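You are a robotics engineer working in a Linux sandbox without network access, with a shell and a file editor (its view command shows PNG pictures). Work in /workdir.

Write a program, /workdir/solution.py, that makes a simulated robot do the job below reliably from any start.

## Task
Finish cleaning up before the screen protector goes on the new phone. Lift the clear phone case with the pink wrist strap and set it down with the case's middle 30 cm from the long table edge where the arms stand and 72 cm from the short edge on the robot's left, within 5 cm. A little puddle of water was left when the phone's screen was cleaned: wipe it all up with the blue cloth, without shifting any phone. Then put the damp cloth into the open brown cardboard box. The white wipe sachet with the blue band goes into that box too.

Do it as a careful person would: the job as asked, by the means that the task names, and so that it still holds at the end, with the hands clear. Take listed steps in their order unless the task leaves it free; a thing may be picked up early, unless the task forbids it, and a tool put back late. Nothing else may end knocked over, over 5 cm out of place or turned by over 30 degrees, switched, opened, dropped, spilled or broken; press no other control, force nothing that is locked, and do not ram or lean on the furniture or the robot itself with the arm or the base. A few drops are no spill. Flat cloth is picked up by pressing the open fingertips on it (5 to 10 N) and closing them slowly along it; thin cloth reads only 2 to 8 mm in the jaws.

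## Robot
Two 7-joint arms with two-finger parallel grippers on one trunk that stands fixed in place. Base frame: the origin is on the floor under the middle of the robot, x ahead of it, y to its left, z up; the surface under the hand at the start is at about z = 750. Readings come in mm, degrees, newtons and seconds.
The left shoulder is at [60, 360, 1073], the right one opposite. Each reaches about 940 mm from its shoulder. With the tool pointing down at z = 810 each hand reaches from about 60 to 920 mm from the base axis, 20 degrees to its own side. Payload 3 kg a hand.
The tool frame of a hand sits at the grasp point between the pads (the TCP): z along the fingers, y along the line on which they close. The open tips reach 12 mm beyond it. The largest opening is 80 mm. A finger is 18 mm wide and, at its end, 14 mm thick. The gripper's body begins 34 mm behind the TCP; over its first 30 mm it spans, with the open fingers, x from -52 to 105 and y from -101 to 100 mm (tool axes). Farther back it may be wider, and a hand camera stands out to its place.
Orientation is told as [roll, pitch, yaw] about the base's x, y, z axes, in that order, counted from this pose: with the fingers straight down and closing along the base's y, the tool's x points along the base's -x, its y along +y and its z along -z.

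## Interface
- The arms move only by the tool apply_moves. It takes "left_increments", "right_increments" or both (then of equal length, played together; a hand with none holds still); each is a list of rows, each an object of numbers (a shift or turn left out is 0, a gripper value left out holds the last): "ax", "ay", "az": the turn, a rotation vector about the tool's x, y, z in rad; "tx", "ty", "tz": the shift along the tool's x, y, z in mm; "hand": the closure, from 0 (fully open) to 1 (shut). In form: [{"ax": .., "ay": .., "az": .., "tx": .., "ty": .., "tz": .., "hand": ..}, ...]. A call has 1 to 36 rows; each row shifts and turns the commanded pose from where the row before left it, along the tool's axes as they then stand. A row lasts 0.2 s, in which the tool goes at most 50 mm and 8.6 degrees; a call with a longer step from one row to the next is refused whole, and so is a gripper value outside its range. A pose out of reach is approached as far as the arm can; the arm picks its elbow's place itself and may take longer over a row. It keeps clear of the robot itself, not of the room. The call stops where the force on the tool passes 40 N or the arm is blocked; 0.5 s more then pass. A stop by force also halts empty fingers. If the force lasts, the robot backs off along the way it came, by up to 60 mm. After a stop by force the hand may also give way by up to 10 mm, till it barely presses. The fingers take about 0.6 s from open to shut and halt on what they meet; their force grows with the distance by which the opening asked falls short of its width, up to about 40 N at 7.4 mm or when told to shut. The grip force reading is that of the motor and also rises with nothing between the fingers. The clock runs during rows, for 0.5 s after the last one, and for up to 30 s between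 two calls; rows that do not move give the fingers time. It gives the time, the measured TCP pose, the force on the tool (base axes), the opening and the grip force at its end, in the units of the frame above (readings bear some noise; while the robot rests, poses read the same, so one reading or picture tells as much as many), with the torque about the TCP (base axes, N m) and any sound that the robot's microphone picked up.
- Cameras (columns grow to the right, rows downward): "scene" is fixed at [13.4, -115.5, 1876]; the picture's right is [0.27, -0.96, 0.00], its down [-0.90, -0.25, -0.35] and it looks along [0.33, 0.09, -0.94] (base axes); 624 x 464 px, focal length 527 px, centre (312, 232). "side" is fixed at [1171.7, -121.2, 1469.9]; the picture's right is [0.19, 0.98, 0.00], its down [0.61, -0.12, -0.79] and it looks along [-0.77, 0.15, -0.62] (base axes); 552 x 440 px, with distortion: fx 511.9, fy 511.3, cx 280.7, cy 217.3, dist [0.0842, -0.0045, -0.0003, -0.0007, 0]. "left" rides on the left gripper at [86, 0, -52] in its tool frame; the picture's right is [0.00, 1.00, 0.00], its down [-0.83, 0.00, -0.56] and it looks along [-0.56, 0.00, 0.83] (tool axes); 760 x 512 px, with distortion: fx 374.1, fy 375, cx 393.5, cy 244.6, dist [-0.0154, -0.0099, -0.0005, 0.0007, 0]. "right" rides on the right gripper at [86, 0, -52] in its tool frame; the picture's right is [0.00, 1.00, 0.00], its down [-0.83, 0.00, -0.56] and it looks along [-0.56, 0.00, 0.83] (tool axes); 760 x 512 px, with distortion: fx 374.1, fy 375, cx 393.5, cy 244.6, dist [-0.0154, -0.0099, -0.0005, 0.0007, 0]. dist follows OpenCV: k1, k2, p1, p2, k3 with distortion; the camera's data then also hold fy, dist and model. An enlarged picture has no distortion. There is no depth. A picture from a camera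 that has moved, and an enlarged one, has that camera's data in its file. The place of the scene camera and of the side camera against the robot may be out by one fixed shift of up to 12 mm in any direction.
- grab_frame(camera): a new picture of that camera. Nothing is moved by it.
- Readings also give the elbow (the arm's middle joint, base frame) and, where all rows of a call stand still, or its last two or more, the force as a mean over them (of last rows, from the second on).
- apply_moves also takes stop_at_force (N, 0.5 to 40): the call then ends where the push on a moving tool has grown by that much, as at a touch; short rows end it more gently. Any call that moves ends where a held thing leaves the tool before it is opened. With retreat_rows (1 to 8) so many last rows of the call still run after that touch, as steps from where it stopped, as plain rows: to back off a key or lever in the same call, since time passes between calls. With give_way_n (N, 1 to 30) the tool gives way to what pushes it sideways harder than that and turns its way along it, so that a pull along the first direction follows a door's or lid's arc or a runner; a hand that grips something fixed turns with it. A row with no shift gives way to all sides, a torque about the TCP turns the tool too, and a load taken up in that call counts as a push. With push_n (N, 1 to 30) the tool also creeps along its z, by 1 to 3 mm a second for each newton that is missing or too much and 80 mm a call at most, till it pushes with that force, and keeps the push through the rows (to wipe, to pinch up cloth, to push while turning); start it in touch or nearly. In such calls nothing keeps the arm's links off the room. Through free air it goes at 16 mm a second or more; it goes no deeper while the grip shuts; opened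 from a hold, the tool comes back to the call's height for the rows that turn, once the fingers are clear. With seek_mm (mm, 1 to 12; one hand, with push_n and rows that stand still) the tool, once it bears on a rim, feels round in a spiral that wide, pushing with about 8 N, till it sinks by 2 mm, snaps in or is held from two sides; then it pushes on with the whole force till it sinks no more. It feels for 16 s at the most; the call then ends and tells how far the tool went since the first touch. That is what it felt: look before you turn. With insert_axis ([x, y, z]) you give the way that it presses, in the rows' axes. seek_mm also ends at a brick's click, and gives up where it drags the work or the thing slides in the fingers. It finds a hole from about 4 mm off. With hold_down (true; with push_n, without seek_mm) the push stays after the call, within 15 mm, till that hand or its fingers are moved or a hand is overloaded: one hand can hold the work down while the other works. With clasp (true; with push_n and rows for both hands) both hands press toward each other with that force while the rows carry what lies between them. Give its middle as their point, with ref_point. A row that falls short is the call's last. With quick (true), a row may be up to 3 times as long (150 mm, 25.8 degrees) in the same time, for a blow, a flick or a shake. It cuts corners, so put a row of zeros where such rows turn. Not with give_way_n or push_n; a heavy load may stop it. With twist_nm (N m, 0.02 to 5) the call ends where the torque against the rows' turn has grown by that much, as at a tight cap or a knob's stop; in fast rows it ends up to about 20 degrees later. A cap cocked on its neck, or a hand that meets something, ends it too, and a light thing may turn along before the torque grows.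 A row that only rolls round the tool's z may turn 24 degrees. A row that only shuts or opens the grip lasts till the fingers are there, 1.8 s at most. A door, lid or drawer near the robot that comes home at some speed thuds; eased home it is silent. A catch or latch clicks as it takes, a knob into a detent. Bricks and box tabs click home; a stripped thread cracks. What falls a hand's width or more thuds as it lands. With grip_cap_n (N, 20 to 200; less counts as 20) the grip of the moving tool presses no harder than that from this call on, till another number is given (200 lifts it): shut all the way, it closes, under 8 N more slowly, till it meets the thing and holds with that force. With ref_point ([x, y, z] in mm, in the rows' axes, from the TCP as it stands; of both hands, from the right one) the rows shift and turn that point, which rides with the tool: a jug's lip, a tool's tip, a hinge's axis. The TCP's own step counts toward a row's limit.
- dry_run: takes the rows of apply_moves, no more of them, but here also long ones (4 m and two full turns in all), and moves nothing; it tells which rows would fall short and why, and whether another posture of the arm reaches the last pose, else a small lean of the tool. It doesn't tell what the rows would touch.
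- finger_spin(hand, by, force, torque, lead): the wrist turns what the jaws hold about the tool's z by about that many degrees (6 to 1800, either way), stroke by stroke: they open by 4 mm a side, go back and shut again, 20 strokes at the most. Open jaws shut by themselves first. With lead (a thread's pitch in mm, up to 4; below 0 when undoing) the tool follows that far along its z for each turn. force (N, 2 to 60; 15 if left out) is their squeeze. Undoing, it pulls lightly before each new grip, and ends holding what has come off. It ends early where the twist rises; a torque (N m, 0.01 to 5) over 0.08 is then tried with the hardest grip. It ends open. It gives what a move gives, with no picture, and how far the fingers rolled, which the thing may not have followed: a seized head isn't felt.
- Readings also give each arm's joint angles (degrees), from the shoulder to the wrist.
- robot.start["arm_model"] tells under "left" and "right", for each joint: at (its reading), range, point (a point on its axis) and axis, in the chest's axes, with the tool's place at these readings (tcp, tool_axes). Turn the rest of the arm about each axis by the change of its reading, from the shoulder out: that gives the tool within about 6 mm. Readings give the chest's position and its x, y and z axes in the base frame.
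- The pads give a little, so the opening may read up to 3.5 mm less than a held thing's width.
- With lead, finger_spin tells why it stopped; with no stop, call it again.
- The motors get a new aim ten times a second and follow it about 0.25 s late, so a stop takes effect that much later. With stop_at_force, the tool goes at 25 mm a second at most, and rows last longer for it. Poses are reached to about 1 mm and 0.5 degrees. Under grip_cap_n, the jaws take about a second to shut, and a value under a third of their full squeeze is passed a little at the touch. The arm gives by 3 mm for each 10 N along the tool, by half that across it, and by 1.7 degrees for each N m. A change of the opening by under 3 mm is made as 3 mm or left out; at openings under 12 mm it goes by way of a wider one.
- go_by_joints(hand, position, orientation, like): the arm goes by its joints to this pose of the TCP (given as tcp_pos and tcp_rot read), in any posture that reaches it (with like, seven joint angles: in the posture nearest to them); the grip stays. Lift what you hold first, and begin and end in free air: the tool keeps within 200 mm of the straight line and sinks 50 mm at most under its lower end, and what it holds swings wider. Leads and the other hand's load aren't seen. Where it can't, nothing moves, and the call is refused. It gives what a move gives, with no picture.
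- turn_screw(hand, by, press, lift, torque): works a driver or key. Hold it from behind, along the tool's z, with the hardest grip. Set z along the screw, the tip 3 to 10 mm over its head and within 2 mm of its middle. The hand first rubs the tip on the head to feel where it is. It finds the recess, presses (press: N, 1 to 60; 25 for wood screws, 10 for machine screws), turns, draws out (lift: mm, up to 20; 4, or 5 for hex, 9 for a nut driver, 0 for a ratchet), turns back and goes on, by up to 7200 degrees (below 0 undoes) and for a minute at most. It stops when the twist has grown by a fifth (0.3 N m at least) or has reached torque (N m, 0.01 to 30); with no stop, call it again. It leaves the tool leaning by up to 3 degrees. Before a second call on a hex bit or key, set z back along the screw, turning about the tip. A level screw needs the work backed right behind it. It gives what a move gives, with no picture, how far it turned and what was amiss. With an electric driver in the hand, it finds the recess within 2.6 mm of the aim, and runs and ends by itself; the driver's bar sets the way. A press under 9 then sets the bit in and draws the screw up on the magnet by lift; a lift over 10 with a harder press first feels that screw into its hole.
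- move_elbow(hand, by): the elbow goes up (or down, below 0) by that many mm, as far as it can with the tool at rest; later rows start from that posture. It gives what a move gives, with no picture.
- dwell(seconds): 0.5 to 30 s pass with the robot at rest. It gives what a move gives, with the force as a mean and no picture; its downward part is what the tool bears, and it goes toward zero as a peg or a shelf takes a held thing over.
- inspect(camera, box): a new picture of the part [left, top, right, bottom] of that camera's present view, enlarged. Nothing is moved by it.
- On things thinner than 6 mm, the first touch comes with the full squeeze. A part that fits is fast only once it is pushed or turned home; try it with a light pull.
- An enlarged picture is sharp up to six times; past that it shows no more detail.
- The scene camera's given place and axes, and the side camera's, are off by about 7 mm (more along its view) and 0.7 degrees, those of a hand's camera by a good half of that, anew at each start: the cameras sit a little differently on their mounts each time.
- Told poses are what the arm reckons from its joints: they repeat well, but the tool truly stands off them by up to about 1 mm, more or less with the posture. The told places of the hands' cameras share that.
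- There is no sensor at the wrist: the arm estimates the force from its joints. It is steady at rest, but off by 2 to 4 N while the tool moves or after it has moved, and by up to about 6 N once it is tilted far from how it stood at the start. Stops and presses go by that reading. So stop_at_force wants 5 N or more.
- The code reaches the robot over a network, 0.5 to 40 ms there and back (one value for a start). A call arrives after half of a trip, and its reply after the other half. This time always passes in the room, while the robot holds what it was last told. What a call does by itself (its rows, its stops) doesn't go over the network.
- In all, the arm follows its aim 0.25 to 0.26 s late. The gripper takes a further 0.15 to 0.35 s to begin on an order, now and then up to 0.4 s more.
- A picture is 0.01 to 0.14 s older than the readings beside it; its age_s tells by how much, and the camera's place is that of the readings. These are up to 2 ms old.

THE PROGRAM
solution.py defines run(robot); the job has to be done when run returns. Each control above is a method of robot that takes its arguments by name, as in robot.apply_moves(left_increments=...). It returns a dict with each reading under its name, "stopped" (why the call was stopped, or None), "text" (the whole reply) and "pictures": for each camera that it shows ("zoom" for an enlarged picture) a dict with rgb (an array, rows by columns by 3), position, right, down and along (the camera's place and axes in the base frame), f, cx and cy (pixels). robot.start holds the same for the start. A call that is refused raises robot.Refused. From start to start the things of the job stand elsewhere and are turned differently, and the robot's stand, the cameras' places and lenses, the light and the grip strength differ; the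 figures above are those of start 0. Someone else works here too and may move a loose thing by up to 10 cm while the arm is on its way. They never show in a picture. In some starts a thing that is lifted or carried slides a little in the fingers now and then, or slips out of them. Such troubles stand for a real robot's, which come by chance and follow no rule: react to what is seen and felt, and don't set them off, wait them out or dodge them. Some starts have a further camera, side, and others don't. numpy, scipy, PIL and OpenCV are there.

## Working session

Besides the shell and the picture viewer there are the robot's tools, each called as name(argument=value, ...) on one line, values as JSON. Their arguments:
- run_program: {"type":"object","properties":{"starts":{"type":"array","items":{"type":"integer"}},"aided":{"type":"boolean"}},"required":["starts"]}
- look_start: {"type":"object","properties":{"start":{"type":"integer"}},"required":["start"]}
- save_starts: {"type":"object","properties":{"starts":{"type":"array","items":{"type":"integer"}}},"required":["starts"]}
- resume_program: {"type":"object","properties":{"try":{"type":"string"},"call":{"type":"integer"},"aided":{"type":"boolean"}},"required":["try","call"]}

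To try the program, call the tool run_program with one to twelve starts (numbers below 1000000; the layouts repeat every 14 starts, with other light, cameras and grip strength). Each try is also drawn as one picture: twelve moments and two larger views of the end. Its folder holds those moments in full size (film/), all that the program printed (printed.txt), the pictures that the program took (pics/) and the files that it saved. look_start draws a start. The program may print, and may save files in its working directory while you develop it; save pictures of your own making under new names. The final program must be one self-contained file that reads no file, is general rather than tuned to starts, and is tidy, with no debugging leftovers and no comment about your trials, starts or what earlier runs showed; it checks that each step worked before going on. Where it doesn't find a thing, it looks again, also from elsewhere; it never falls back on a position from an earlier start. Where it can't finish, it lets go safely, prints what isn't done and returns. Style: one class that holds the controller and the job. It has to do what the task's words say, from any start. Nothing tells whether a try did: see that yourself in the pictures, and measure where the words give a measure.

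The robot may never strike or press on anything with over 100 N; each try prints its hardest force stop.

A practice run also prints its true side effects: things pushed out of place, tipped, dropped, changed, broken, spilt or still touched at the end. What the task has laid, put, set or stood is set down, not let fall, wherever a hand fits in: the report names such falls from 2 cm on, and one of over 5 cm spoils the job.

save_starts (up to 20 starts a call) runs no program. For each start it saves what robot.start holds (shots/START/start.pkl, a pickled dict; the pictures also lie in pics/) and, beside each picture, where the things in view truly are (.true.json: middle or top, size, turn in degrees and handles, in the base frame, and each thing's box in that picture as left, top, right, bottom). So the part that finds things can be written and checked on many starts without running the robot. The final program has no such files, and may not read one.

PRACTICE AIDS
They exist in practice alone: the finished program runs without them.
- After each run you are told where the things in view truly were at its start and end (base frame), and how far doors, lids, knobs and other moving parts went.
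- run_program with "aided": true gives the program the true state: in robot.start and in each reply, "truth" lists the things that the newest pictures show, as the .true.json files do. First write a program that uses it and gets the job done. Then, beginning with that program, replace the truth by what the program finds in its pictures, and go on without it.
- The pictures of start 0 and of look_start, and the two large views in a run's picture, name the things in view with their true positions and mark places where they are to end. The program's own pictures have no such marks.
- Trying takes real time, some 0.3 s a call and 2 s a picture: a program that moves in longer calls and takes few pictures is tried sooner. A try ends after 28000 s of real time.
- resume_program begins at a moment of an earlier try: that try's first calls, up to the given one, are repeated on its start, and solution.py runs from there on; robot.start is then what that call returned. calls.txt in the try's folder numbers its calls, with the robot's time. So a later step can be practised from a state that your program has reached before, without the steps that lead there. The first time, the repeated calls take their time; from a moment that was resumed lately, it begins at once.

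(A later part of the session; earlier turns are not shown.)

resume_program(try="036_start337", call=106)

```text
start 337: the program ran to its end; ended at 546 s after 156 calls; force stops 0; side effects: none; picture: runs/039_start337/film.png
truly, at the start (base frame, mm): clear phone case middle [572.0, 234.0, 758.0], turned -133.0 degrees; clear middle patch top [500.0, -370.0, 750.0], turned -90.0 degrees; wet wipe sachet middle [259.0, -184.0, 751.0], turned 93.0 degrees; open cardboard box middle [573.0, -120.0, 815.0], turned -90.0 degrees; microfibre cloth middle [344.0, 218.0, 751.0], its own corners [[262.0, 288.0, 751.0], [274.0, 141.0, 751.0], [421.0, 149.0, 751.0], [409.0, 296.0, 751.0]], 100% lying open; strap collar middle [647.0, 158.0, 756.0], turned to -0.8 degrees (shut -95.0, open 95.0); new phone volume up key middle [448.0, 12.0, 756.0], slid to -0.0 (shut 0.0, open 1.0); new phone volume down key middle [433.0, 12.0, 756.0], slid to -0.0 (shut 0.0, open 1.0); wrist strap middle [643.0, 103.0, 754.0]; new phone power key middle [412.0, 12.0, 756.0], slid to -0.0 (shut 0.0, open 1.0); screen protector middle [536.0, 254.0, 751.0], turned -170.0 degrees; backing film middle [540.0, 255.0, 751.0], turned -170.0 degrees; felt squeegee middle [759.0, -285.0, 753.0], turned -78.0 degrees; paper sleeve middle [534.0, 269.0, 752.0]; blue phone middle [800.0, 225.0, 755.0], turned -9.0 degrees; silicone phone case middle [800.0, 225.0, 755.0], turned -9.0 degrees
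truly, at the end (base frame, mm): clear phone case middle [493.0, -372.0, 756.0], turned -120.0 degrees; clear middle patch top [500.0, -370.0, 750.0], turned -90.0 degrees; wet wipe sachet middle [256.0, -188.0, 751.0], turned 93.0 degrees; open cardboard box middle [573.0, -120.0, 815.0], turned -90.0 degrees; microfibre cloth middle [572.0, -121.0, 769.0], its own corners [[567.0, -54.0, 757.0], [530.0, -180.0, 757.0], [580.0, -187.0, 757.0], [604.0, -88.0, 756.0]], 35% lying open; new phone middle [400.0, 50.0, 755.0], turned -90.0 degrees; circle card middle [400.0, -603.0, 750.0], turned -90.0 degrees; clear wrapper middle [433.0, -683.0, 752.0]; star card middle [359.0, -613.0, 751.0], turned -90.0 degrees; triangle card middle [419.0, -581.0, 751.0], turned -54.0 degrees; card holder middle [461.0, -557.0, 752.0], turned -92.0 degrees; trapezium card middle [336.0, -591.0, 750.0], turned -86.0 degrees; strap collar middle [590.0, -420.0, 756.0], turned to 0.1 degrees (shut -95.0, open 95.0)
truly, parts that move: strap collar turns from -95 (shut) to 95 (open) degrees: -0.8 at the start, -0.8 to 0.1 on the way, 0.1 at the end; new phone volume up key slides from 0 (shut) to 1 (open) mm: -0 at the start, -0 to -0 on the way, -0 at the end; new phone volume down key slides from 0 (shut) to 1 (open) mm: -0 at the start, -0 to -0 on the way, -0 at the end; new phone power key slides from 0 (shut) to 1 (open) mm: -0 at the start, -0 to -0 on the way, -0 at the end
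held 49.0 18.6
held 49.0 18.5
held 49.0 17.9
held 49.0 19.1
held 49.0 19.0
held 49.0 19.1
227 workable ('left', '((257.5,-184.5,762.0),274.5,0.0)', '((257.5,-184.5,910.0),274.5,0.0)')
    J [45, 39, 23, 118, -30, 29, 4]
282 workable ('left', '((258.2,-184.6,762.0),273.0,0.0)', '((258.2,-184.6,910.0),273.0,0.0)')
    J [48, 38, 20, 118, -27, 28, 1]
338 workable ('left', '((258.3,-186.0,762.0),273.0,0.0)', '((258.3,-186.0,910.0),273.0,0.0)')
    J [49, 38, 19, 118, -25, 28, 0]
393 workable ('left', '((257.5,-184.5,762.0),273.0,0.0)', '((257.5,-184.5,910.0),273.0,0.0)')
    J [51, 38, 18, 118, -24, 28, -1]
448 workable ('left', '((256.6,-186.3,762.0),273.0,0.0)', '((256.6,-186.3,910.0),273.0,0.0)')
    J [51, 38, 17, 118, -23, 27, -1]
504 workable ('left', '((255.5,-186.3,762.0),273.0,0.0)', '((255.5,-186.3,910.0),273.0,0.0)')
    J [53, 37, 16, 118, -21, 27, -2]
```

```bash
cd /workdir && cat build.sh && ./build.sh trace && wc -l solution.py src/*.py && cat src/a_head.py src/b_motion.py
```

```text
#!/bin/sh
cd /workdir
if [ "$1" = trace ]; then cat src/[a-z]_*.py dev/trace.py > solution.py; else cat src/[a-z]_*.py > solution.py; fi
python3 -m py_compile solution.py && wc -l solution.py
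1484 solution.py
  1484 solution.py
   221 src/a_head.py
   216 src/b_motion.py
   411 src/c_vision.py
   573 src/d_job.py
  2905 total
"""Clear the desk before a screen protector goes on.

The case is moved to its place, the puddle is wiped off the phone, and the cloth and the wet-wipe
sachet go into the box. Everything is found with the two hand cameras. Lengths are in mm and angles
in degrees; a "pose" on the table is (x, y, heading) in the base frame.
"""
import itertools

import cv2
import numpy as np
from scipy import ndimage
from scipy.spatial.transform import Rotation


class DeskCleanup:
    """Controller, vision and job.

    A mishap raises RuntimeError, and the step is begun afresh. Where a thing, or a way to handle it,
    is not found, LookupError is raised, and the step is given up sooner.
    """

    # Heights.
    TABLE = 750.0
    TIP = 12.0
    ON_TABLE = TABLE + TIP
    RIM = TABLE + 130.0
    OVER_BOX = RIM + 45.0
    SCREEN = TABLE + 10.0

    # The robot.
    SHOULDER = {"left": np.array([60.0, 360.0]), "right": np.array([60.0, -360.0])}
    PARK = {"left": ((410.0, 630.0, 1170.0), -72.0, -8.0), "right": ((410.0, -630.0, 1170.0), 68.0, -5.0)}
    WRIST_MIDDLE = {"left": -45.0, "right": 45.0}
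    WRIST_SWING = 145.0
    WRIST_HEIGHT = 207.0
    WRIST_OFFSET = 88.0
    SHOULDER_HEIGHT = 1073.0
    REACH = (275.0, 698.0)
    EASY_REACH = 460.0
    CAMERA_PLACE = np.array([86.0, 0.0, -52.0])
    CAMERA_AXIS = np.array([-0.56, 0.0, 0.83])
    CAMERA_DOWN_PITCH = 34.0
    HAND_BLOCKS = (
        ((-10, 10), (-56, 56), (-32, 12)),
        ((-20, 20), (-102, 102), (-108, -32)),
        ((-53, -28), (-16, 16), (-80, -37)),
        ((74, 108), (-14, 14), (-80, -41)),
        ((-45, 45), (-45, 45), (-230, -105)),
        ((-25, 25), (-90, 90), (-155, -112)),
    )

    # The things, as half sizes along and across their heading.
    CASE = (83.5, 40.3)
    CASE_HOLDS = ((25.0, 39.5), (45.0, 39.5), (0.0, 39.5), (45.0, -39.5))
    STRAP_LENGTH = 130.0
    PHONE = (81.0, 37.2)
    SACHET = (25.0, 27.5)
    SACHET_BAND = 16.0
    BOX_RIM = np.array([105.0, 77.5])
    BOX_FLAPS = np.array([122.5, 94.0])
    FLAP_DROP = 73.0
    CLOTH = (76.0, 76.0)
    TABLE_COLOUR = (1.03, 1.0, 0.93)

    # The job.
    GOAL_FROM_EDGES = (300.0, -720.0)
    GOAL_TOLERANCE = 32.0
    BOX_MARGIN = 14.0
    SEAT_ANGLE = 32.0
    CASE_CARRY = TABLE + 172.0
    CASE_GLIDE = ((120.0, CASE_CARRY), (60.0, ON_TABLE + 45.0), (0.0, ON_TABLE + 11.0))
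    CARRY = {"case": RIM + 160.0, "cloth": RIM + 125.0, "sachet": RIM + 30.0}
    RELEASE = RIM - 24.0
    PATIENCE = 8
    SURE = {"case": 0.65, "phone": 1.4, "sachet": 0.85, "cloth": 4000}
    SURVEY = (("left", (380.0, 250.0), 520.0, 0.0), ("left", (620.0, 200.0), 560.0, 12.0),
              ("right", (380.0, -250.0), 520.0, 0.0), ("right", (620.0, -250.0), 560.0, 12.0))

    def __init__(self, robot):
        self.robot = robot
        self.state = robot.start
        self.hand_points = np.array([
            point for block in self.HAND_BLOCKS for point in itertools.product(
                *(np.linspace(low, high, int(np.ceil((high - low) / 25)) + 1) for low, high in block))])
        self.postures = {hand: list(self.state[hand + "_joint angles"]) for hand in self.SHOULDER}
        self.stuck = set()
        self.camera_errors = {}
        self.colour_gains = {}
        self.surveys = 0
        self.table = None
        self.box = None
        self.box_without_sachet = None
        self.clutter = None
        self.water = None
        self.places = {}
        self.grips = {}
        self.approach = 80.0
        self.taken = set()
        self.case_laid = False
        self.mishaps = 0

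    # ------------------------------------------------------------------ geometry

    @staticmethod
    def axes(yaw, pitch=0.0, roll=0.0):
        """The tool's axes as columns; a positive pitch raises the camera's side."""
        turn = Rotation.from_euler("xyz", [roll, pitch, yaw], degrees=True)
        return turn.as_matrix() @ np.diag([-1.0, 1.0, -1.0])

    @staticmethod
    def spin(angle):
        cos, sin = np.cos(np.radians(angle)), np.sin(np.radians(angle))
        return np.array([[cos, -sin], [sin, cos]])

    @staticmethod
    def wrap(angle, period=360.0):
        return (angle + period / 2) % period - period / 2

    @staticmethod
    def at_height(points, z):
        points = np.asarray(points, float)
        return np.concatenate([points, np.full(points.shape[:-1] + (1,), float(z))], axis=-1)

    @staticmethod
    def corners(half):
        return np.array([[1, 1], [1, -1], [-1, -1], [-1, 1]]) * np.asarray(half)

    @staticmethod
    def lattice(along, across):
        return np.stack(np.meshgrid(along, across, indexing="ij"), axis=-1)

    @staticmethod
    def gap(first, second):
        return float(np.hypot(first[0] - second[0], first[1] - second[1]))

    @staticmethod
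    def bearing(vectors):
        return np.degrees(np.arctan2(vectors[..., 1], vectors[..., 0]))

    def to_base(self, pose, points):
        return np.asarray(points, float) @ self.spin(pose[2]).T + np.asarray(pose[:2])

    def to_local(self, pose, points):
        return (np.asarray(points, float) - np.asarray(pose[:2])) @ self.spin(pose[2])

    def outside(self, pose, half, points, radius=0.0):
        """Signed distance of points from a rounded rectangle, below zero inside it."""
        excess = np.abs(self.to_local(pose, points)) - np.asarray(half) + radius
        return np.linalg.norm(np.maximum(excess, 0), axis=-1) + np.minimum(excess.max(-1), 0) - radius

    def on_table(self, points):
        """How far points lie inside the table's near and left edges."""
        local = self.to_local(self.table, points)
        return np.minimum(local[..., 0], -local[..., 1])

    def from_box(self, points):
        """Distance of points in space from the box, whose flaps hang outward from its rim."""
        above = points[..., 2] - self.RIM
        flare = np.clip(-above / self.FLAP_DROP, 0, 1)[..., None] * (self.BOX_FLAPS - self.BOX_RIM)
        aside = np.minimum(*(self.outside(self.box, self.BOX_RIM + flare * side, points[..., :2])
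                             for side in np.eye(2)))
        return np.where(above > 0, np.hypot(np.maximum(aside, 0), above), aside)

    def from_things(self, points, but=()):
        """Distance of points on the table from the known flat things."""
        nearest = np.full(np.shape(points)[:-1], np.inf)
        for name, half in (("phone", self.PHONE), ("sachet", self.SACHET), ("cloth", self.CLOTH),
                           ("case", self.CASE)):
            if name in self.places and name not in but:
                distance = self.outside(self.places[name], half, points)
                nearest = np.minimum(nearest, np.abs(distance) if name == "case" else distance)
        return nearest

    def hand_clearance(self, position, yaw, pitch=0.0):
        """Distance between the box and the hand, for one TCP position or an array of them."""
        body = self.hand_points @ self.axes(yaw, pitch).T
        return self.from_box(np.asarray(position, float)[..., None, :] + body).min(-1)

    def wrist_turn(self, hand, position, yaw):
        """How far a yaw lies from the middle of the wrist's range at that position, and that middle."""
        middle = self.bearing(np.asarray(position, float)[..., :2] - self.SHOULDER[hand]) + self.WRIST_MIDDLE[hand]
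        return self.wrap(yaw - middle), middle

    def reaches(self, hand, position, yaw, pitch=0.0):
        """Whether the arm takes this pose without folding up, stretching out or overturning its wrist."""
        fingers = self.axes(yaw, pitch)[:, 2]
        arm = np.asarray(position, float) - self.WRIST_HEIGHT * fingers - (*self.SHOULDER[hand], self.SHOULDER_HEIGHT)
        along = arm @ fingers
        aside = np.linalg.norm(arm - along[..., None] * fingers, axis=-1)
        return ((np.linalg.norm(arm[..., :2], axis=-1) >= self.REACH[0])
                & (np.hypot(along, aside - self.WRIST_OFFSET) <= self.REACH[1])
                & (np.abs(self.wrist_turn(hand, position, yaw)[0]) <= self.WRIST_SWING))

    def crampedness(self, hand, places):
        """A cost for places near the shoulder, where the arm is almost folded up and feels forces badly."""
        return 2 * np.maximum(self.EASY_REACH - np.linalg.norm(places[..., :2] - self.SHOULDER[hand], axis=-1), 0)

    def fits(self, hand, position, yaw, pitch=0.0, margin=BOX_MARGIN):
        return self.reaches(hand, position, yaw, pitch) & (self.hand_clearance(position, yaw, pitch) > margin)

    def round_box(self, start, end, margin):
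        """The corners of a string pulled taut from start to end, round the robot's side of the box."""
        rays = np.array([self.spin(angle)[:, 0] for angle in np.arange(22.5, 360, 45)])
        ring = self.to_base(self.box, np.sign(rays) * self.BOX_RIM + margin * rays)
        first, last = self.bearing(self.box[:2] - np.array([start, end]))
        progress = (self.bearing(self.box[:2] - ring) - first) / (last - first or 1e-6)
        route = [start]
        for point in [*(ring[index] for index in progress.argsort() if 0 < progress[index] < 1), end]:
            while len(route) > 1 and (last - first) * np.linalg.det([route[-1] - route[-2], point - route[-1]]) < 0:
                route.pop()
            route.append(point)
        return np.array(route)

    @staticmethod
    def nearest_hand(place):
        return "left" if place[1] > 0 else "right"

    @staticmethod
    def other_hand(hand):
        return "right" if hand == "left" else "left"

    # ------------------------------------------------------------------ motion

    def position(self, hand):
        return np.array(self.state[hand + "_tcp_pos"], float)

    def yaw(self, hand):
        return self.state[hand + "_tcp_rot"][2]

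    def pitch(self, hand):
        return self.state[hand + "_tcp_rot"][1]

    def opening(self, hand):
        return self.state[hand + "_opening"]

    def holds(self, hand):
        """Whether the jaws still read the width of the thing that they took."""
        return hand in self.grips and self.opening(hand) > self.grips[hand]["least"]

    def play(self, hand, rows, **options):
        """Run rows on one arm and return why they stopped early, if they did."""
        for first in range(0, len(rows), 36):
            self.state = self.robot.apply_moves(**{hand + "_increments": rows[first:first + 36]}, **options)
            if self.state["stopped"]:
                break
        stopped = self.state["stopped"]
        if hand in self.grips:
            if stopped and "left the tool" in stopped:
                self.state = self.robot.dwell(seconds=1.0)
            if not self.holds(hand):
                self.note_fall(hand)
        return stopped

    def note_fall(self, hand):
        """Expect what has slipped below the hand, or, where the box is there, on the table before it."""
        grip = self.grips.pop(hand)
        track = np.linspace(self.position(hand), grip["from"], 30)[:, :2]
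        beside = self.outside(self.box, self.BOX_RIM, track) > 55
        self.places[grip["name"]] = np.array([*track[beside.argmax()], 0.0])
        raise RuntimeError("the %s slipped out of the fingers" % grip["name"])

    def path_rows(self, hand, start, angles, target, yaw, pitch, step, turn_step=8.0):
        """Rows for a straight move that starts and ends gently and keeps the wrist in its range."""
        roll0, pitch0, yaw0 = angles
        first = np.array([sum(self.wrist_turn(hand, start, yaw0)), pitch0, roll0])
        last = np.array([sum(self.wrist_turn(hand, target, yaw)), pitch, 0.0])
        count = int(np.ceil(max(np.linalg.norm(target - start) / step, np.linalg.norm(last - first) / turn_step, 1)))
        shares = np.array([0.5] + [1.0] * (count - 1) + [0.5] if count > 1 else [1.0])
        rows, frame, done = [], self.axes(*first), 0.0
        for share in shares / shares.sum():
            done += share
            following = self.axes(*(first + (last - first) * done))
            shift = frame.T @ (target - start) * share
            turn = Rotation.from_matrix(frame.T @ following).as_rotvec()
            rows.append(dict(zip(("tx", "ty", "tz", "ax", "ay", "az"), map(float, (*shift, *turn)))))
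            frame = following
        return rows

    def way_rows(self, hand, way, step, turn_step=8.0):
        """Rows from the present pose through way points (position, yaw, pitch)."""
        rows, start, angles = [], self.position(hand), self.state[hand + "_tcp_rot"]
        for position, yaw, pitch in way:
            rows += self.path_rows(hand, start, angles, np.array(position, float), yaw, pitch, step, turn_step)
            start, angles = np.array(position, float), (0.0, pitch, yaw)
        return rows

    def can_follow(self, hand, way):
        """Whether, by a dry run, the arm gets down to the first way point and through the others."""
        self.park(self.other_hand(hand))
        position, yaw, pitch = way[0]
        rows = self.way_rows(hand, [((*position[:2], self.OVER_BOX), yaw, pitch), *way], 1000.0, 100.0)
        try:
            return "fall short" not in self.robot.dry_run(**{hand + "_increments": rows})["text"]
        except self.robot.Refused:
            return False

    def workable(self, plans):
        """Of plans (cost, hand, way), the hand and the way of the cheapest that the arm can follow."""
        for _, hand, way in sorted(plans, key=lambda plan: plan[0])[:30]:
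            if self.can_follow(hand, way):
                return hand, way
        return None, None

    def move(self, hand, target, yaw=None, pitch=0.0, step=45.0, opening=None):
        """Move in a straight line through free air and check the arrival."""
        target = np.array(target, float)
        yaw = self.yaw(hand) if yaw is None else yaw
        for _ in range(3):
            rows = self.way_rows(hand, [(target, yaw, pitch)], step)
            if opening is not None and hand not in self.grips:
                rows[0]["hand"] = 1 - opening / 80
            stopped = self.play(hand, rows)
            if stopped and "left the tool" not in stopped:
                raise RuntimeError("the %s arm was stopped: %s" % (hand, stopped))
            if np.linalg.norm(self.position(hand) - target) < 6 and abs(self.wrap(self.yaw(hand) - yaw)) < 4:
                return
        self.stuck.add(hand)
        raise RuntimeError("the %s hand does not reach its aim" % hand)

    def follow(self, hand, way, step):
        """Pass through way points without a halt."""
        if self.play(hand, self.way_rows(hand, way, step)) or np.linalg.norm(self.position(hand) - way[-1][0]) > 30:
            self.stuck.add(hand)
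            raise RuntimeError("the %s hand was held up on its way" % hand)

    def rise(self, hand, z, step=35.0):
        here = self.position(hand)
        if here[2] < z - 3:
            self.move(hand, (here[0], here[1], z), pitch=self.pitch(hand), step=step)

    def park(self, hand):
        """Move a hand out of the way, to where its camera watches the table."""
        if np.linalg.norm(self.position(hand) - self.PARK[hand][0]) > 20:
            self.rise(hand, self.OVER_BOX + 40)
            self.move(hand, *self.PARK[hand], opening=80.0)

    def travel(self, hand, target, yaw, pitch=0.0, opening=None):
        """Go up, across and down, so that the hand and what hangs from it pass over the box."""
        self.park(self.other_hand(hand))
        clear, step = (self.CARRY[self.grips[hand]["name"]], 30.0) if hand in self.grips else (self.OVER_BOX, 45.0)
        self.rise(hand, clear, step)
        self.move(hand, (target[0], target[1], max(target[2], clear)), yaw, pitch, step, opening)
        if target[2] < clear:
            self.move(hand, target, yaw, pitch, step=30.0)

    def shift_rows(self, hand, shift, step):
        """Rows for a shift in base axes from the commanded pose, which keeps a push as it is."""
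        count = max(1, int(np.ceil(np.linalg.norm(shift) / step)))
        local = self.axes(*self.state[hand + "_tcp_rot"][::-1]).T @ np.array(shift, float) / count
        return [dict(zip(("tx", "ty", "tz"), map(float, local))) for _ in range(count)]

    def sink(self, hand, lowest, step, force):
        """Go down slowly, at most to that height; tell whether the hand came to bear on something."""
        for _ in range(3):
            depth = self.position(hand)[2] - lowest
            stopped = self.play(hand, self.shift_rows(hand, (0, 0, -depth), step), stop_at_force=force)
            if not stopped or "as much as was asked" in stopped:
                return bool(stopped) or self.position(hand)[2] > lowest + 3
        raise RuntimeError("the %s hand could not go down gently" % hand)

    def touch_down(self, hand, expected, step=1.0, force=5):
        """The height at which the hand bears on something; a touch well above the expected one is felt twice."""
        for again in (False, True):
            if again:
                self.play(hand, self.shift_rows(hand, (0, 0, 2), 2))
            if not self.sink(hand, expected - 5, step, force):
                raise RuntimeError("the %s hand met nothing on its way down" % hand)
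            if self.position(hand)[2] < expected + 5:
                break
        return self.position(hand)[2]

    def press(self, hand, force):
        """Deepen a touch in tiny steps until the hand bears on it with about that force."""
        resting = min(self.state[hand + "_contact_force"][2], 2.0)
        for _ in range(12):
            if self.state[hand + "_contact_force"][2] > resting + force:
                break
            self.play(hand, self.shift_rows(hand, (0, 0, -0.3), 1) + [{}])

    def set_jaws(self, hand, opening):
        self.grips.pop(hand, None)
        self.play(hand, [{"hand": 1 - opening / 80}, {}])

    def take(self, hand, name, least, most):
        """Note a thing as held if the jaws read a fitting width; a thin one is held till they are shut."""
        if not least < self.opening(hand) < most:
            raise RuntimeError("the jaws missed the %s" % name)
        self.grips[hand] = {"name": name, "least": least if least > 2 else 0.15,
                            "from": self.position(hand), "yaw": self.yaw(hand)}
        self.taken.add(name)

    def let_go(self, hand, opening):
        """Open the jaws and rise; where the cloth clings to the fingers, go back and shake it off."""
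        is_cloth = hand in self.grips and self.grips[hand]["name"] == "cloth"
        low = self.position(hand)
        for _ in range(3):
            self.set_jaws(hand, opening)
            self.state = self.robot.dwell(seconds=0.7)
            self.rise(hand, low[2] + 30, 10.0)
            self.rise(hand, self.OVER_BOX, 25.0)
            if not (is_cloth and self.cloth_clings(hand)):
                return
            opening = 80.0
            self.move(hand, low + (0, 0, 20), step=15.0, opening=opening)
            self.play(hand, [{"tz": -70.0}, {}, {"tz": 70.0}, {}] * 3, quick=True)

    def put_back(self, hand):
        """Return a held thing to where it was taken."""
        if self.holds(hand):
            grip = self.grips[hand]
            if self.gap(self.position(hand), grip["from"]) > 30:
                self.unwind(hand)
                self.travel(hand, (*grip["from"][:2], self.CARRY[grip["name"]]), grip["yaw"])
            self.move(hand, grip["from"] + (0, 0, 25), grip["yaw"], step=20.0)
            self.sink(hand, grip["from"][2], 1.0, 7)
            self.places[grip["name"]] = np.array([*grip["from"][:2], 0.0])

    def back_off(self, hand):
        if self.position(hand)[2] < self.OVER_BOX - 3 or hand in self.grips:
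            self.let_go(hand, self.approach)

    def unwind(self, hand):
        """Bring an arm that has run into a joint's limit back to an easy posture."""
        if hand in self.stuck:
            self.play(hand, self.shift_rows(hand, (0, 0, max(self.RIM + 130 - self.position(hand)[2], 0)), 25.0))
            self.state = self.robot.go_by_joints(hand=hand, position=[450.0, self.SHOULDER[hand][1], 1150.0],
                                                 orientation=[0.0, 0.0, 0.0], like=self.postures[hand])
            self.stuck.remove(hand)

    def recover(self):
        """Put back what is still held, then free the fingers and raise both hands."""
        for hand, action in itertools.product(self.SHOULDER, (self.put_back, self.back_off, self.unwind)):
            try:
                action(hand)
            except (RuntimeError, self.robot.Refused) as trouble:
                print("While recovering:", trouble)
```

```bash
cd /workdir && cat src/c_vision.py
```

```text
    # ------------------------------------------------------------------ pictures

    @staticmethod
    def project(picture, points):
        """Pixel positions of points in the base frame."""
        ray = np.asarray(points, float) - picture["position"]
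        depth = np.maximum(ray @ picture["along"], 1.0)
        x = np.clip(ray @ picture["right"] / depth, -1.6, 1.6)
        y = np.clip(ray @ picture["down"] / depth, -1.6, 1.6)
        if picture.get("dist") is not None:
            k1, k2, p1, p2, k3 = picture["dist"]
            r = x * x + y * y
            gain = 1 + r * (k1 + r * (k2 + r * k3))
            x, y = (x * gain + 2 * p1 * x * y + p2 * (r + 2 * x * x),
                    y * gain + 2 * p2 * x * y + p1 * (r + 2 * y * y))
        return np.stack([picture["cx"] + picture["f"] * x,
                         picture["cy"] + picture.get("fy", picture["f"]) * y], axis=-1)

    def silhouette(self, picture, points):
        """Mask of the convex body spanned by points in the base frame."""
        mask = np.zeros(picture["rgb"].shape[:2], np.uint8)
        hull = cv2.convexHull(np.round(self.project(picture, points) * 8).astype(np.int32))
        return cv2.fillConvexPoly(mask, hull, 1, shift=3) > 0

    def tool_silhouette(self, picture, hand, points):
        frame = self.axes(*self.state[hand + "_tcp_rot"][::-1])
        return self.silhouette(picture, self.position(hand) + np.array(list(points)) @ frame.T)

    def prepare(self, picture, hand):
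        """Correct the camera's place and colour cast, and add which pixels the fingers and their load leave free."""
        picture = dict(picture)
        error = self.camera_errors.get(hand, (0.0, 0.0))
        picture["position"] = picture["position"] - error[0] * picture["right"] - error[1] * picture["down"]
        half = self.opening(hand) / 2
        bodies = [[(x, side * (half + y), z) for x in (-13, 14) for y, z in ((-5, 16), (19, 16), (-5, -34), (32, -34))]
                  for side in (-1, 1)]
        if hand in self.grips:
            bodies.append(itertools.product((-30, 30), (-half - 3, half + 3), (-15, 25)))
        picture["free"] = ~np.any([self.tool_silhouette(picture, hand, body) for body in bodies], axis=0)
        if hand not in self.colour_gains:
            self.colour_gains[hand] = self.white_balance(picture)
        picture["rgb"] = np.minimum(picture["rgb"] * self.colour_gains[hand], 255).astype(np.float32)
        return picture

    def white_balance(self, picture):
        """Gains that give the table top, which fills most of a camera's first view, its usual colour."""
        view = self.top_view(picture, (470.0, 0.6 * picture["position"][1], 0), (180, 240), self.TABLE, 4.0)
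        gains = np.divide(self.TABLE_COLOUR, np.median(view["rgb"][view["free"]], axis=0) + 8)
        return np.minimum(gains / gains.min(), 1.6)

    def grab(self, hand):
        return self.prepare(self.robot.grab_frame(camera=hand)["pictures"][hand], hand)

    def enlarge(self, hand, picture, points):
        """An enlarged picture of the part of the present view that shows these points."""
        pixels = self.project(picture, points)
        size = picture["rgb"].shape[1::-1]
        low, high = np.clip(pixels.min(0), 0, size).astype(int), np.clip(pixels.max(0), 0, size).astype(int)
        if (high - low).min() < 30:
            return picture
        reply = self.robot.inspect(camera=hand, box=[*map(int, low), *map(int, high)])
        return self.prepare(reply["pictures"]["zoom"], hand)

    def viewpoint(self, place, distance, tilt, yaw):
        """TCP position, yaw and pitch that aim the camera at a place, straight down or tilted forward."""
        pitch = self.CAMERA_DOWN_PITCH - tilt
        frame = self.axes(yaw, pitch)
        camera = self.at_height(place[:2], self.TABLE) - distance * frame @ self.CAMERA_AXIS
        return camera - frame @ self.CAMERA_PLACE, yaw, pitch

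    def look(self, hand, place, distance, tilt=0.0, yaw=0.0):
        self.travel(hand, *self.viewpoint(place, distance, tilt, yaw), opening=80.0)
        return self.grab(hand)

    def look_at(self, hand, place, distance):
        """Look at a place from as nearly above it as the arm comfortably gets."""
        arm = np.array(place[:2]) - self.SHOULDER[hand]
        toward = self.bearing(arm)
        for tilt, yaw in ((0, 0), (0, toward + 2 * self.WRIST_MIDDLE[hand]), (12, toward), (24, toward)):
            position, _, pitch = self.viewpoint(place, distance, tilt, yaw)
            if self.reaches(hand, position, yaw, pitch):
                break
        return self.look(hand, place, distance, tilt, yaw)

    def top_view(self, picture, pose, half, z, res):
        """The level z as seen from above, with rows along the pose's heading and columns across it."""
        grid = self.lattice(*(np.arange(-reach, reach + res / 2, res) for reach in half))
        points = self.to_base(pose, grid)
        pixels = self.project(picture, self.at_height(points, z)).astype(np.float32)
        source = np.float32(picture["rgb"])
        pixels_per_cell = res * picture["f"] / max(picture["position"][2] - z, 50.0)
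        if pixels_per_cell > 1.2:
            source = cv2.GaussianBlur(source, (0, 0), 0.35 * pixels_per_cell)
        rgb = cv2.remap(source, pixels, None, cv2.INTER_LINEAR, borderMode=cv2.BORDER_REPLICATE)
        free = cv2.remap(picture["free"].astype(np.uint8), pixels, None, cv2.INTER_NEAREST) > 0
        return {"rgb": rgb, "free": free, "points": points, "grid": grid, "res": res}

    @staticmethod
    def disc(size):
        size = max(3, int(round(size)) | 1)
        return cv2.getStructuringElement(cv2.MORPH_ELLIPSE, (size, size))

    @staticmethod
    def blueness(rgb):
        red, green, blue = rgb[..., 0], rgb[..., 1], rgb[..., 2]
        lead = np.minimum((blue - red) / (blue + red + 60) - 0.14, 2 * (blue - green) / (blue + green + 60) - 0.04)
        return np.clip(lead / 0.08, 0, 1)

    @staticmethod
    def pinkness(rgb):
        return ((rgb[..., 0] + rgb[..., 2]) / 2 - rgb[..., 1]) / (rgb.mean(-1) + 30)

    @staticmethod
    def edges(view, level, weak):
        """Direction of rising brightness, of length near 1 on any edge stronger than `weak` a cell."""
        smooth = cv2.GaussianBlur(np.log(level + 15), (0, 0), 0.9)
        rise = np.stack(np.gradient(smooth))
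        return rise / np.sqrt((rise ** 2).sum(0) + weak ** 2) * view["free"]

    # ------------------------------------------------------------------ finding the things

    def evidence(self, name, view):
        """Maps of what speaks for the outline of that thing."""
        rgb = view["rgb"]
        if name == "case":
            pink = self.pinkness(cv2.GaussianBlur(rgb, (0, 0), max(0.7, 1.2 / view["res"])))
            ridge = cv2.morphologyEx(pink, cv2.MORPH_TOPHAT, self.disc(15 / view["res"]))
            return [np.clip((ridge - 0.015) / 0.05, 0, 1) * view["free"]]
        if name == "puddle":
            return self.edges(view, rgb.mean(-1), 0.04)
        if name == "phone":
            along, across = self.edges(view, rgb.mean(-1), 0.03)
            return [along ** 2 - across ** 2, 2 * along * across]
        return [*self.edges(view, rgb[..., 2], 0.05), self.blueness(rgb) * view["free"]]

    def template(self, name, heading, res):
        """Filters that go with the maps of evidence; a full match scores about 1.

        A puddle is round, so its radius stands in for the heading.
        """
        half, radius = {"case": (np.subtract(self.CASE, 1), 11), "phone": (self.PHONE, 9),
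                        "puddle": ((heading, heading), heading)}.get(name, (self.SACHET, 0))
        cells = int((np.hypot(*half) + 10) / res)
        grid = self.lattice(*[np.arange(-cells, cells + 1) * res] * 2)
        distance = self.outside((0, 0, heading), half, grid, radius)
        width = max(0.8 * res, 1.3)
        line = np.exp(-0.5 * (distance / width) ** 2)
        line /= line.sum()
        along, across = np.gradient(distance, res)
        if name == "case":
            flanks = np.exp(-0.5 * ((np.abs(distance) - 8) / width) ** 2)
            return [line - 0.7 * flanks / flanks.sum()]
        if name == "puddle":
            return [-line * along, -line * across]
        if name == "phone":
            return [line * (along ** 2 - across ** 2), line * 2 * along * across]
        inside = distance < -1
        band = inside & (self.to_local((0, 0, heading), grid)[..., 0] > half[0] - self.SACHET_BAND)
        body = inside & ~band
        if name == "sachet back":
            return [-line * along, -line * across, -0.5 * inside / inside.sum()]
        return [-0.6 * line * along, -0.6 * line * across, 0.5 * (band / band.sum() - body / body.sum())]

    def match(self, name, picture, centre, reach, headings, res, z, count=1):
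        """The best few poses of a thing within reach of a centre, each with its score."""
        border = 106 if name in ("case", "phone") else 48
        view = self.top_view(picture, (centre[0], centre[1], 0), np.add(reach, border), z, res)
        maps = [layer.astype(np.float32) for layer in self.evidence(name, view)]
        scores = np.array([sum(cv2.filter2D(layer, -1, kernel.astype(np.float32), borderType=cv2.BORDER_CONSTANT)
                               for layer, kernel in zip(maps, self.template(name, heading, res)))
                           for heading in headings])
        allowed = (np.abs(view["grid"]) <= reach).all(-1) & (self.on_table(view["points"]) > -15)
        best = np.where(allowed, scores.max(0), -1)
        found = []
        for _ in range(count):
            cell = np.unravel_index(best.argmax(), best.shape)
            place = view["points"][cell]
            found.append((best[cell], np.array([*place, headings[scores[:, cell[0], cell[1]].argmax()]])))
            best[np.linalg.norm(view["points"] - place, axis=-1) < 40] = -1
        return found

    def search_area(self, picture, near, reach):
        """Centre and reach of a search: round a place, or all that the picture shows of the table."""
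        return (near, (reach, reach)) if near is not None else (picture["position"], (400, 520))

    def candidates(self, name, picture, near, z, least, reach=130):
        """Well fitting poses of a thing, best first."""
        headings = np.arange(0, 360, 10) if name.startswith("sachet") else np.arange(0, 180, 4)
        found = []
        for score, pose in self.match(name, picture, *self.search_area(picture, near, reach), headings, 2.0, z, 3):
            if score > 0.6 * least:
                fine = pose[2] + np.arange(-1, 1.01, 0.2) * (headings[1] * 0.75)
                depths = (0, -7, 7) if name == "case" else (0,)
                found.append(max((self.match(name, picture, pose, (5, 5), fine, 1.0, z + depth)[0] for depth in depths),
                                 key=lambda item: item[0]))
        return sorted((item for item in found if item[0] > least), key=lambda item: -item[0])

    def see_case(self, picture, near=None):
        """Pose of the case, heading toward its strap."""
        for score, pose in self.candidates("case", picture, near, self.TABLE + 10, 0.48):
            view = self.top_view(picture, pose, (200, 100), self.TABLE + 5, 2.0)
            pink = self.pinkness(cv2.GaussianBlur(view["rgb"], (0, 0), 1.0))
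            strap = (pink > np.median(pink) + 0.045) & view["free"] & (view["rgb"].mean(-1) > 45)
            along = view["grid"][..., 0]
            lead = strap[along > self.CASE[0] + 8].sum() - strap[along < -self.CASE[0] - 8].sum()
            if near is not None and abs(self.wrap(pose[2] - near[2], 180)) < 10 and self.gap(pose, near) < 20:
                lead += 150 * np.cos(np.radians(pose[2] - near[2]))
            return score, np.array([*pose[:2], self.wrap(pose[2] + 180 * (lead < 0))])
        return None

    def see_phone(self, picture, near=None):
        """Pose of the wet phone: the one at its known place, or else the one under a puddle."""
        if near is not None:
            for score, pose in self.candidates("phone", picture, near, self.SCREEN, 0.3, 20):
                turn = self.wrap(pose[2] - near[2], 180)
                if abs(turn) < 10:
                    return score, np.array([*pose[:2], near[2] + turn])
        area = self.search_area(picture, near, 130)
        for roundness, puddle in self.match("puddle", picture, *area, np.arange(16, 37, 2), 2.0, self.SCREEN, 6):
            if roundness < 0.5:
                break
            for score, pose in self.candidates("phone", picture, puddle, self.SCREEN, 0.3, 55):
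                view = self.top_view(picture, pose, np.subtract(self.PHONE, 6), self.SCREEN, 2.0)
                level = np.log(view["rgb"].mean(-1) + 15)
                radius = np.linalg.norm(view["points"] - puddle[:2], axis=-1)
                if radius.min() < 2 and score + roundness > 1.15:
                    glass, water = level[radius > puddle[2] + 6], np.median(level[radius < puddle[2]])
                    if np.percentile(glass, 75) + 0.2 < water < np.percentile(glass, 25) + 1.5:
                        return score + roundness, pose
        return None

    def see_water(self, picture, phone):
        """The screen as a top view with masks of the water and of what the hand and the cloth hide.

        Water is lighter than the glass and sharply bounded, while reflections fade out softly.
        """
        view = self.top_view(picture, phone, np.subtract(self.PHONE, (9, 4)), self.SCREEN, 0.5)
        rgb = cv2.GaussianBlur(view["rgb"], (0, 0), 1.5)
        level = cv2.morphologyEx(np.log(rgb.mean(-1) + 15), cv2.MORPH_OPEN, self.disc(3))
        hidden = cv2.dilate(np.uint8(~view["free"] | (self.blueness(rgb) > 0.4)), self.disc(7)) > 0
        light = (level - ndimage.grey_opening(level, size=(151, 1)) > 0.25) & ~hidden
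        slope = np.hypot(*np.gradient(level))
        labels, _ = ndimage.label(light)
        border = (cv2.erode(np.uint8(light | hidden), self.disc(3)) == 0) & light
        soft = [label for label in np.unique(labels[border])
                if np.percentile(slope[border & (labels == label)], 70) < 0.035]
        return dict(view, mask=light & ~np.isin(labels, soft), hidden=hidden)

    def see_sachet(self, picture, near=None, z=TABLE + 1.5):
        """Pose of the sachet, heading toward its blue band; near its last place also face down."""
        for score, pose in self.candidates("sachet", picture, near, z, 0.6):
            band = self.top_view(picture, (*self.to_base(pose, (17, 0)), pose[2]), (5, 23), z, 1.0)
            if self.blueness(band["rgb"]).mean() > 0.3 and self.is_white(picture, pose, z, (-20, 5)):
                return score, pose
        if near is not None:
            for score, pose in self.candidates("sachet back", picture, near, z, 0.72):
                if all(self.is_white(picture, pose, z, part) for part in ((-21, -12), (-12, 12), (12, 21))):
                    return 0.5 * score, pose
        return None

    def is_white(self, picture, pose, z, part):
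        """Whether that stretch of a sachet's face is colourless and lighter than the table round it."""
        view = self.top_view(picture, pose, (40, 40), z, 1.0)
        along, across = view["grid"][..., 0], np.abs(view["grid"][..., 1])
        face = np.median(view["rgb"][(along > part[0]) & (along < part[1]) & (across < 22)], axis=0)
        around = np.percentile(view["rgb"].mean(-1)[np.abs(view["grid"]).max(-1) > 33], 30)
        return np.ptp(face) < 0.36 * face.max() and face[0] < 1.2 * face[2] and face.mean() > 1.25 * around + 10

    def cloth_patch(self, picture, centre, reach):
        """The largest blue patch that, unlike a glare, is sharply bounded all round, as a top view with its mask."""
        view = self.top_view(picture, (centre[0], centre[1], 0), reach, self.TABLE + 3, 2.0)
        rgb = cv2.GaussianBlur(view["rgb"], (0, 0), 1.0)
        tint = (rgb[..., 2] - rgb[..., 0]) / (rgb[..., 2] + rgb[..., 0] + 60)
        contrast = cv2.morphologyEx(tint, cv2.MORPH_GRADIENT, self.disc(7))
        in_view = cv2.erode(np.uint8(view["free"]), self.disc(5), borderValue=0) > 0
        deep = (self.blueness(rgb) > 0.3) & (rgb[..., 2] - rgb[..., 0] > 25)
        for level, least in ((0.07, 3300), (0.12, 3300), (0.17, 2000), (0.22, 2000)):
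            labels, count = ndimage.label(cv2.morphologyEx(np.uint8((tint > level) & view["free"]), cv2.MORPH_OPEN,
                                                           self.disc(5)))
            for label in 1 + np.argsort(-np.bincount(labels.ravel(), minlength=count + 1)[1:]):
                patch = ndimage.binary_fill_holes(labels == label)
                if patch.sum() * 4 < least:
                    break
                border = patch & ~ndimage.binary_erosion(patch) & in_view
                if border.any() and deep[patch].mean() > 0.25 and np.percentile(contrast[border], 8) > 0.07:
                    return dict(view, mask=patch)
        return None

    def see_cloth(self, picture, near=None):
        """Pose of the blue cloth, scored by the area that shows."""
        view = self.cloth_patch(picture, *self.search_area(picture, near, 220))
        if view is None:
            return None
        points = view["points"][view["mask"]]
        heading = cv2.minAreaRect(points.astype(np.float32))[2]
        return len(points), np.array([*points.mean(0), self.wrap(heading, 90)])

    def cloth_clings(self, hand):
        picture = self.grab(hand)
        half = self.opening(hand) / 2 + 25
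        jaws = self.tool_silhouette(picture, hand, itertools.product((-15, 15), (-half, half), (-25, 14)))
        return (self.blueness(picture["rgb"])[jaws & picture["free"]] > 0.6).mean() > 0.1

    def box_outline(self, pose):
        low = self.RIM - self.FLAP_DROP
        levels = ((self.BOX_RIM, self.RIM), (self.BOX_RIM, self.TABLE),
                  ((self.BOX_FLAPS[0], self.BOX_RIM[1]), low), ((self.BOX_RIM[0], self.BOX_FLAPS[1]), low))
        return np.vstack([self.at_height(self.to_base(pose, self.corners(half)), z) for half, z in levels])

    def cardboard(self, picture, near):
        """Per pixel +1 for cardboard brown, -1 for anything else and 0 where the table is not in view."""
        rgb = cv2.GaussianBlur(picture["rgb"], (0, 0), 1.5)
        red, blue = rgb[..., 0], rgb[..., 2]
        rows, columns = np.indices(red.shape)
        rays = (picture["along"] * picture["f"] + np.multiply.outer(columns - picture["cx"], picture["right"])
                + np.multiply.outer(rows - picture["cy"], picture["down"]))
        sink = np.maximum(-rays[..., 2:], 1.0) / (picture["position"][2] - self.TABLE)
        shown = picture["free"] & (self.on_table(picture["position"][:2] + rays[..., :2] / sink) > 8)
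        warmth = (red - blue) / (red + blue + 70)
        shown &= self.blueness(rgb) < 0.9
        table = shown if near is None else shown & ~self.silhouette(picture, self.box_outline(near))
        usual = np.percentile(warmth[table], 40) if table.any() else 0.0
        return np.clip((warmth - usual - 0.065) / 0.025, -1, 1) * shown

    def see_box(self, pictures, near=None):
        """Pose of the box, fitted to its brown silhouette."""
        maps = [self.cardboard(picture, near) for picture in pictures]

        def support(pose):
            return sum(brown[self.silhouette(picture, self.box_outline(pose))].sum()
                       for picture, brown in zip(pictures, maps))

        if near is None:
            grid = self.lattice(np.arange(200, 1000, 10.0), np.arange(-700, 700, 10.0))
            votes = sum(cv2.remap(brown, self.project(picture, self.at_height(grid, self.RIM - 40)).astype(np.float32),
                                  None, cv2.INTER_NEAREST) for picture, brown in zip(pictures, maps))
            votes = cv2.blur(np.where(self.on_table(grid) > 0, votes, -1), (17, 17))
            near = grid[np.unravel_index(votes.argmax(), votes.shape)]
        fits = []
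        for heading in (near[2:] if len(near) > 2 else (0, 45, 90, 135)):
            pose = np.array([near[0], near[1], heading], float)
            score = support(pose)
            for step in (16, 8, 4, 2, 1):
                for _ in range(12):
                    trials = pose + np.vstack([np.eye(3), -np.eye(3)]) * (step, step, step / 2)
                    scores = [support(trial) for trial in trials]
                    if max(scores) <= score:
                        break
                    score, pose = max(scores), trials[np.argmax(scores)]
            fits.append((score, pose))
        score, pose = max(fits, key=lambda fit: fit[0])
        seen = sum(np.abs(brown[self.silhouette(picture, self.box_outline(pose))]).sum()
                   for picture, brown in zip(pictures, maps))
        return pose if seen > 5000 and score > (0.6 if len(pictures) == 1 else 0.3) * seen else None

    def line_profile(self, picture, pose, half):
        """For each line along the pose's heading, the share of it that shows as an edge."""
        view = self.top_view(picture, pose, half, self.TABLE, 2.0)
        free = cv2.erode(view["free"].astype(np.uint8), self.disc(5)) > 0
        along, across = self.edges(view, view["rgb"][..., :2].mean(-1), 0.03)
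        share = ((across ** 2 - along ** 2) * free).sum(0) / np.maximum(free.sum(0), 0.6 * len(free))
        return share, view["points"][len(free) // 2]

    def see_table(self, pictures):
        """Pose of the table's near left corner, from its two edges in the survey pictures."""
        left_edges, near_edges = [], []
        for picture in pictures:
            x, y = picture["position"][:2]
            if y > 0:
                lines = []
                for heading in np.arange(-10, 10.1, 0.5):
                    share, points = self.line_profile(picture, (x + 130, 450, heading), (240, 260))
                    lines.append((share.max(), heading, *points[share.argmax()]))
                if max(lines)[0] > 0.45:
                    left_edges.append(max(lines)[1:])
        if not left_edges:
            return None
        heading, *on_left = np.mean(left_edges, axis=0)
        for picture in pictures:
            x, y = picture["position"][:2]
            if x < 470:
                middle = np.clip(y, -100, on_left[1] - 330)
                profiles = [self.line_profile(picture, (270, middle, heading - 90 + lean), (320, 110))
                            for lean in (0, -0.5, 0.5, -1, 1)]
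                share = np.max([profile[0] for profile in profiles], axis=0)
                peaks = np.flatnonzero((share > 0.55) & (share == ndimage.maximum_filter1d(share, 5)))
                if len(peaks):
                    near_edges.append(profiles[0][1][peaks[-1]])
        if not near_edges:
            return None
        ahead = self.to_local((0, 0, heading), near_edges)[:, 0]
        aside = self.to_local((0, 0, heading), on_left)[1]
        return np.array([*self.to_base((0, 0, heading), (ahead[ahead > ahead.max() - 18].mean(), aside)), heading])

    def see_clutter(self, pictures, centre, reach):
        """A map of the sharp outlines that show on the table in every picture that covers them."""
        seen, marked = False, True
        for picture in pictures:
            view = self.top_view(picture, (centre[0], centre[1], 0), reach, self.TABLE + 2, 2.0)
            strength = (self.edges(view, view["rgb"].max(-1), 0.09) ** 2).sum(0)
            outline = cv2.dilate((strength > 0.5).astype(np.uint8), self.disc(1 + len(pictures))) > 0
            seen, marked = seen | view["free"], marked & (outline | ~view["free"])
        return {"mask": seen & marked, "origin": view["points"][0, 0]}

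    @staticmethod
    def cluttered(clutter, points):
        """The share of these points (along their last but one axis) that lie on clutter."""
        cells = np.round((points - clutter["origin"]) / 2.0).astype(int)
        cells = np.clip(cells, 0, np.subtract(clutter["mask"].shape, 1))
        return clutter["mask"][cells[..., 0], cells[..., 1]].mean(-1)
```

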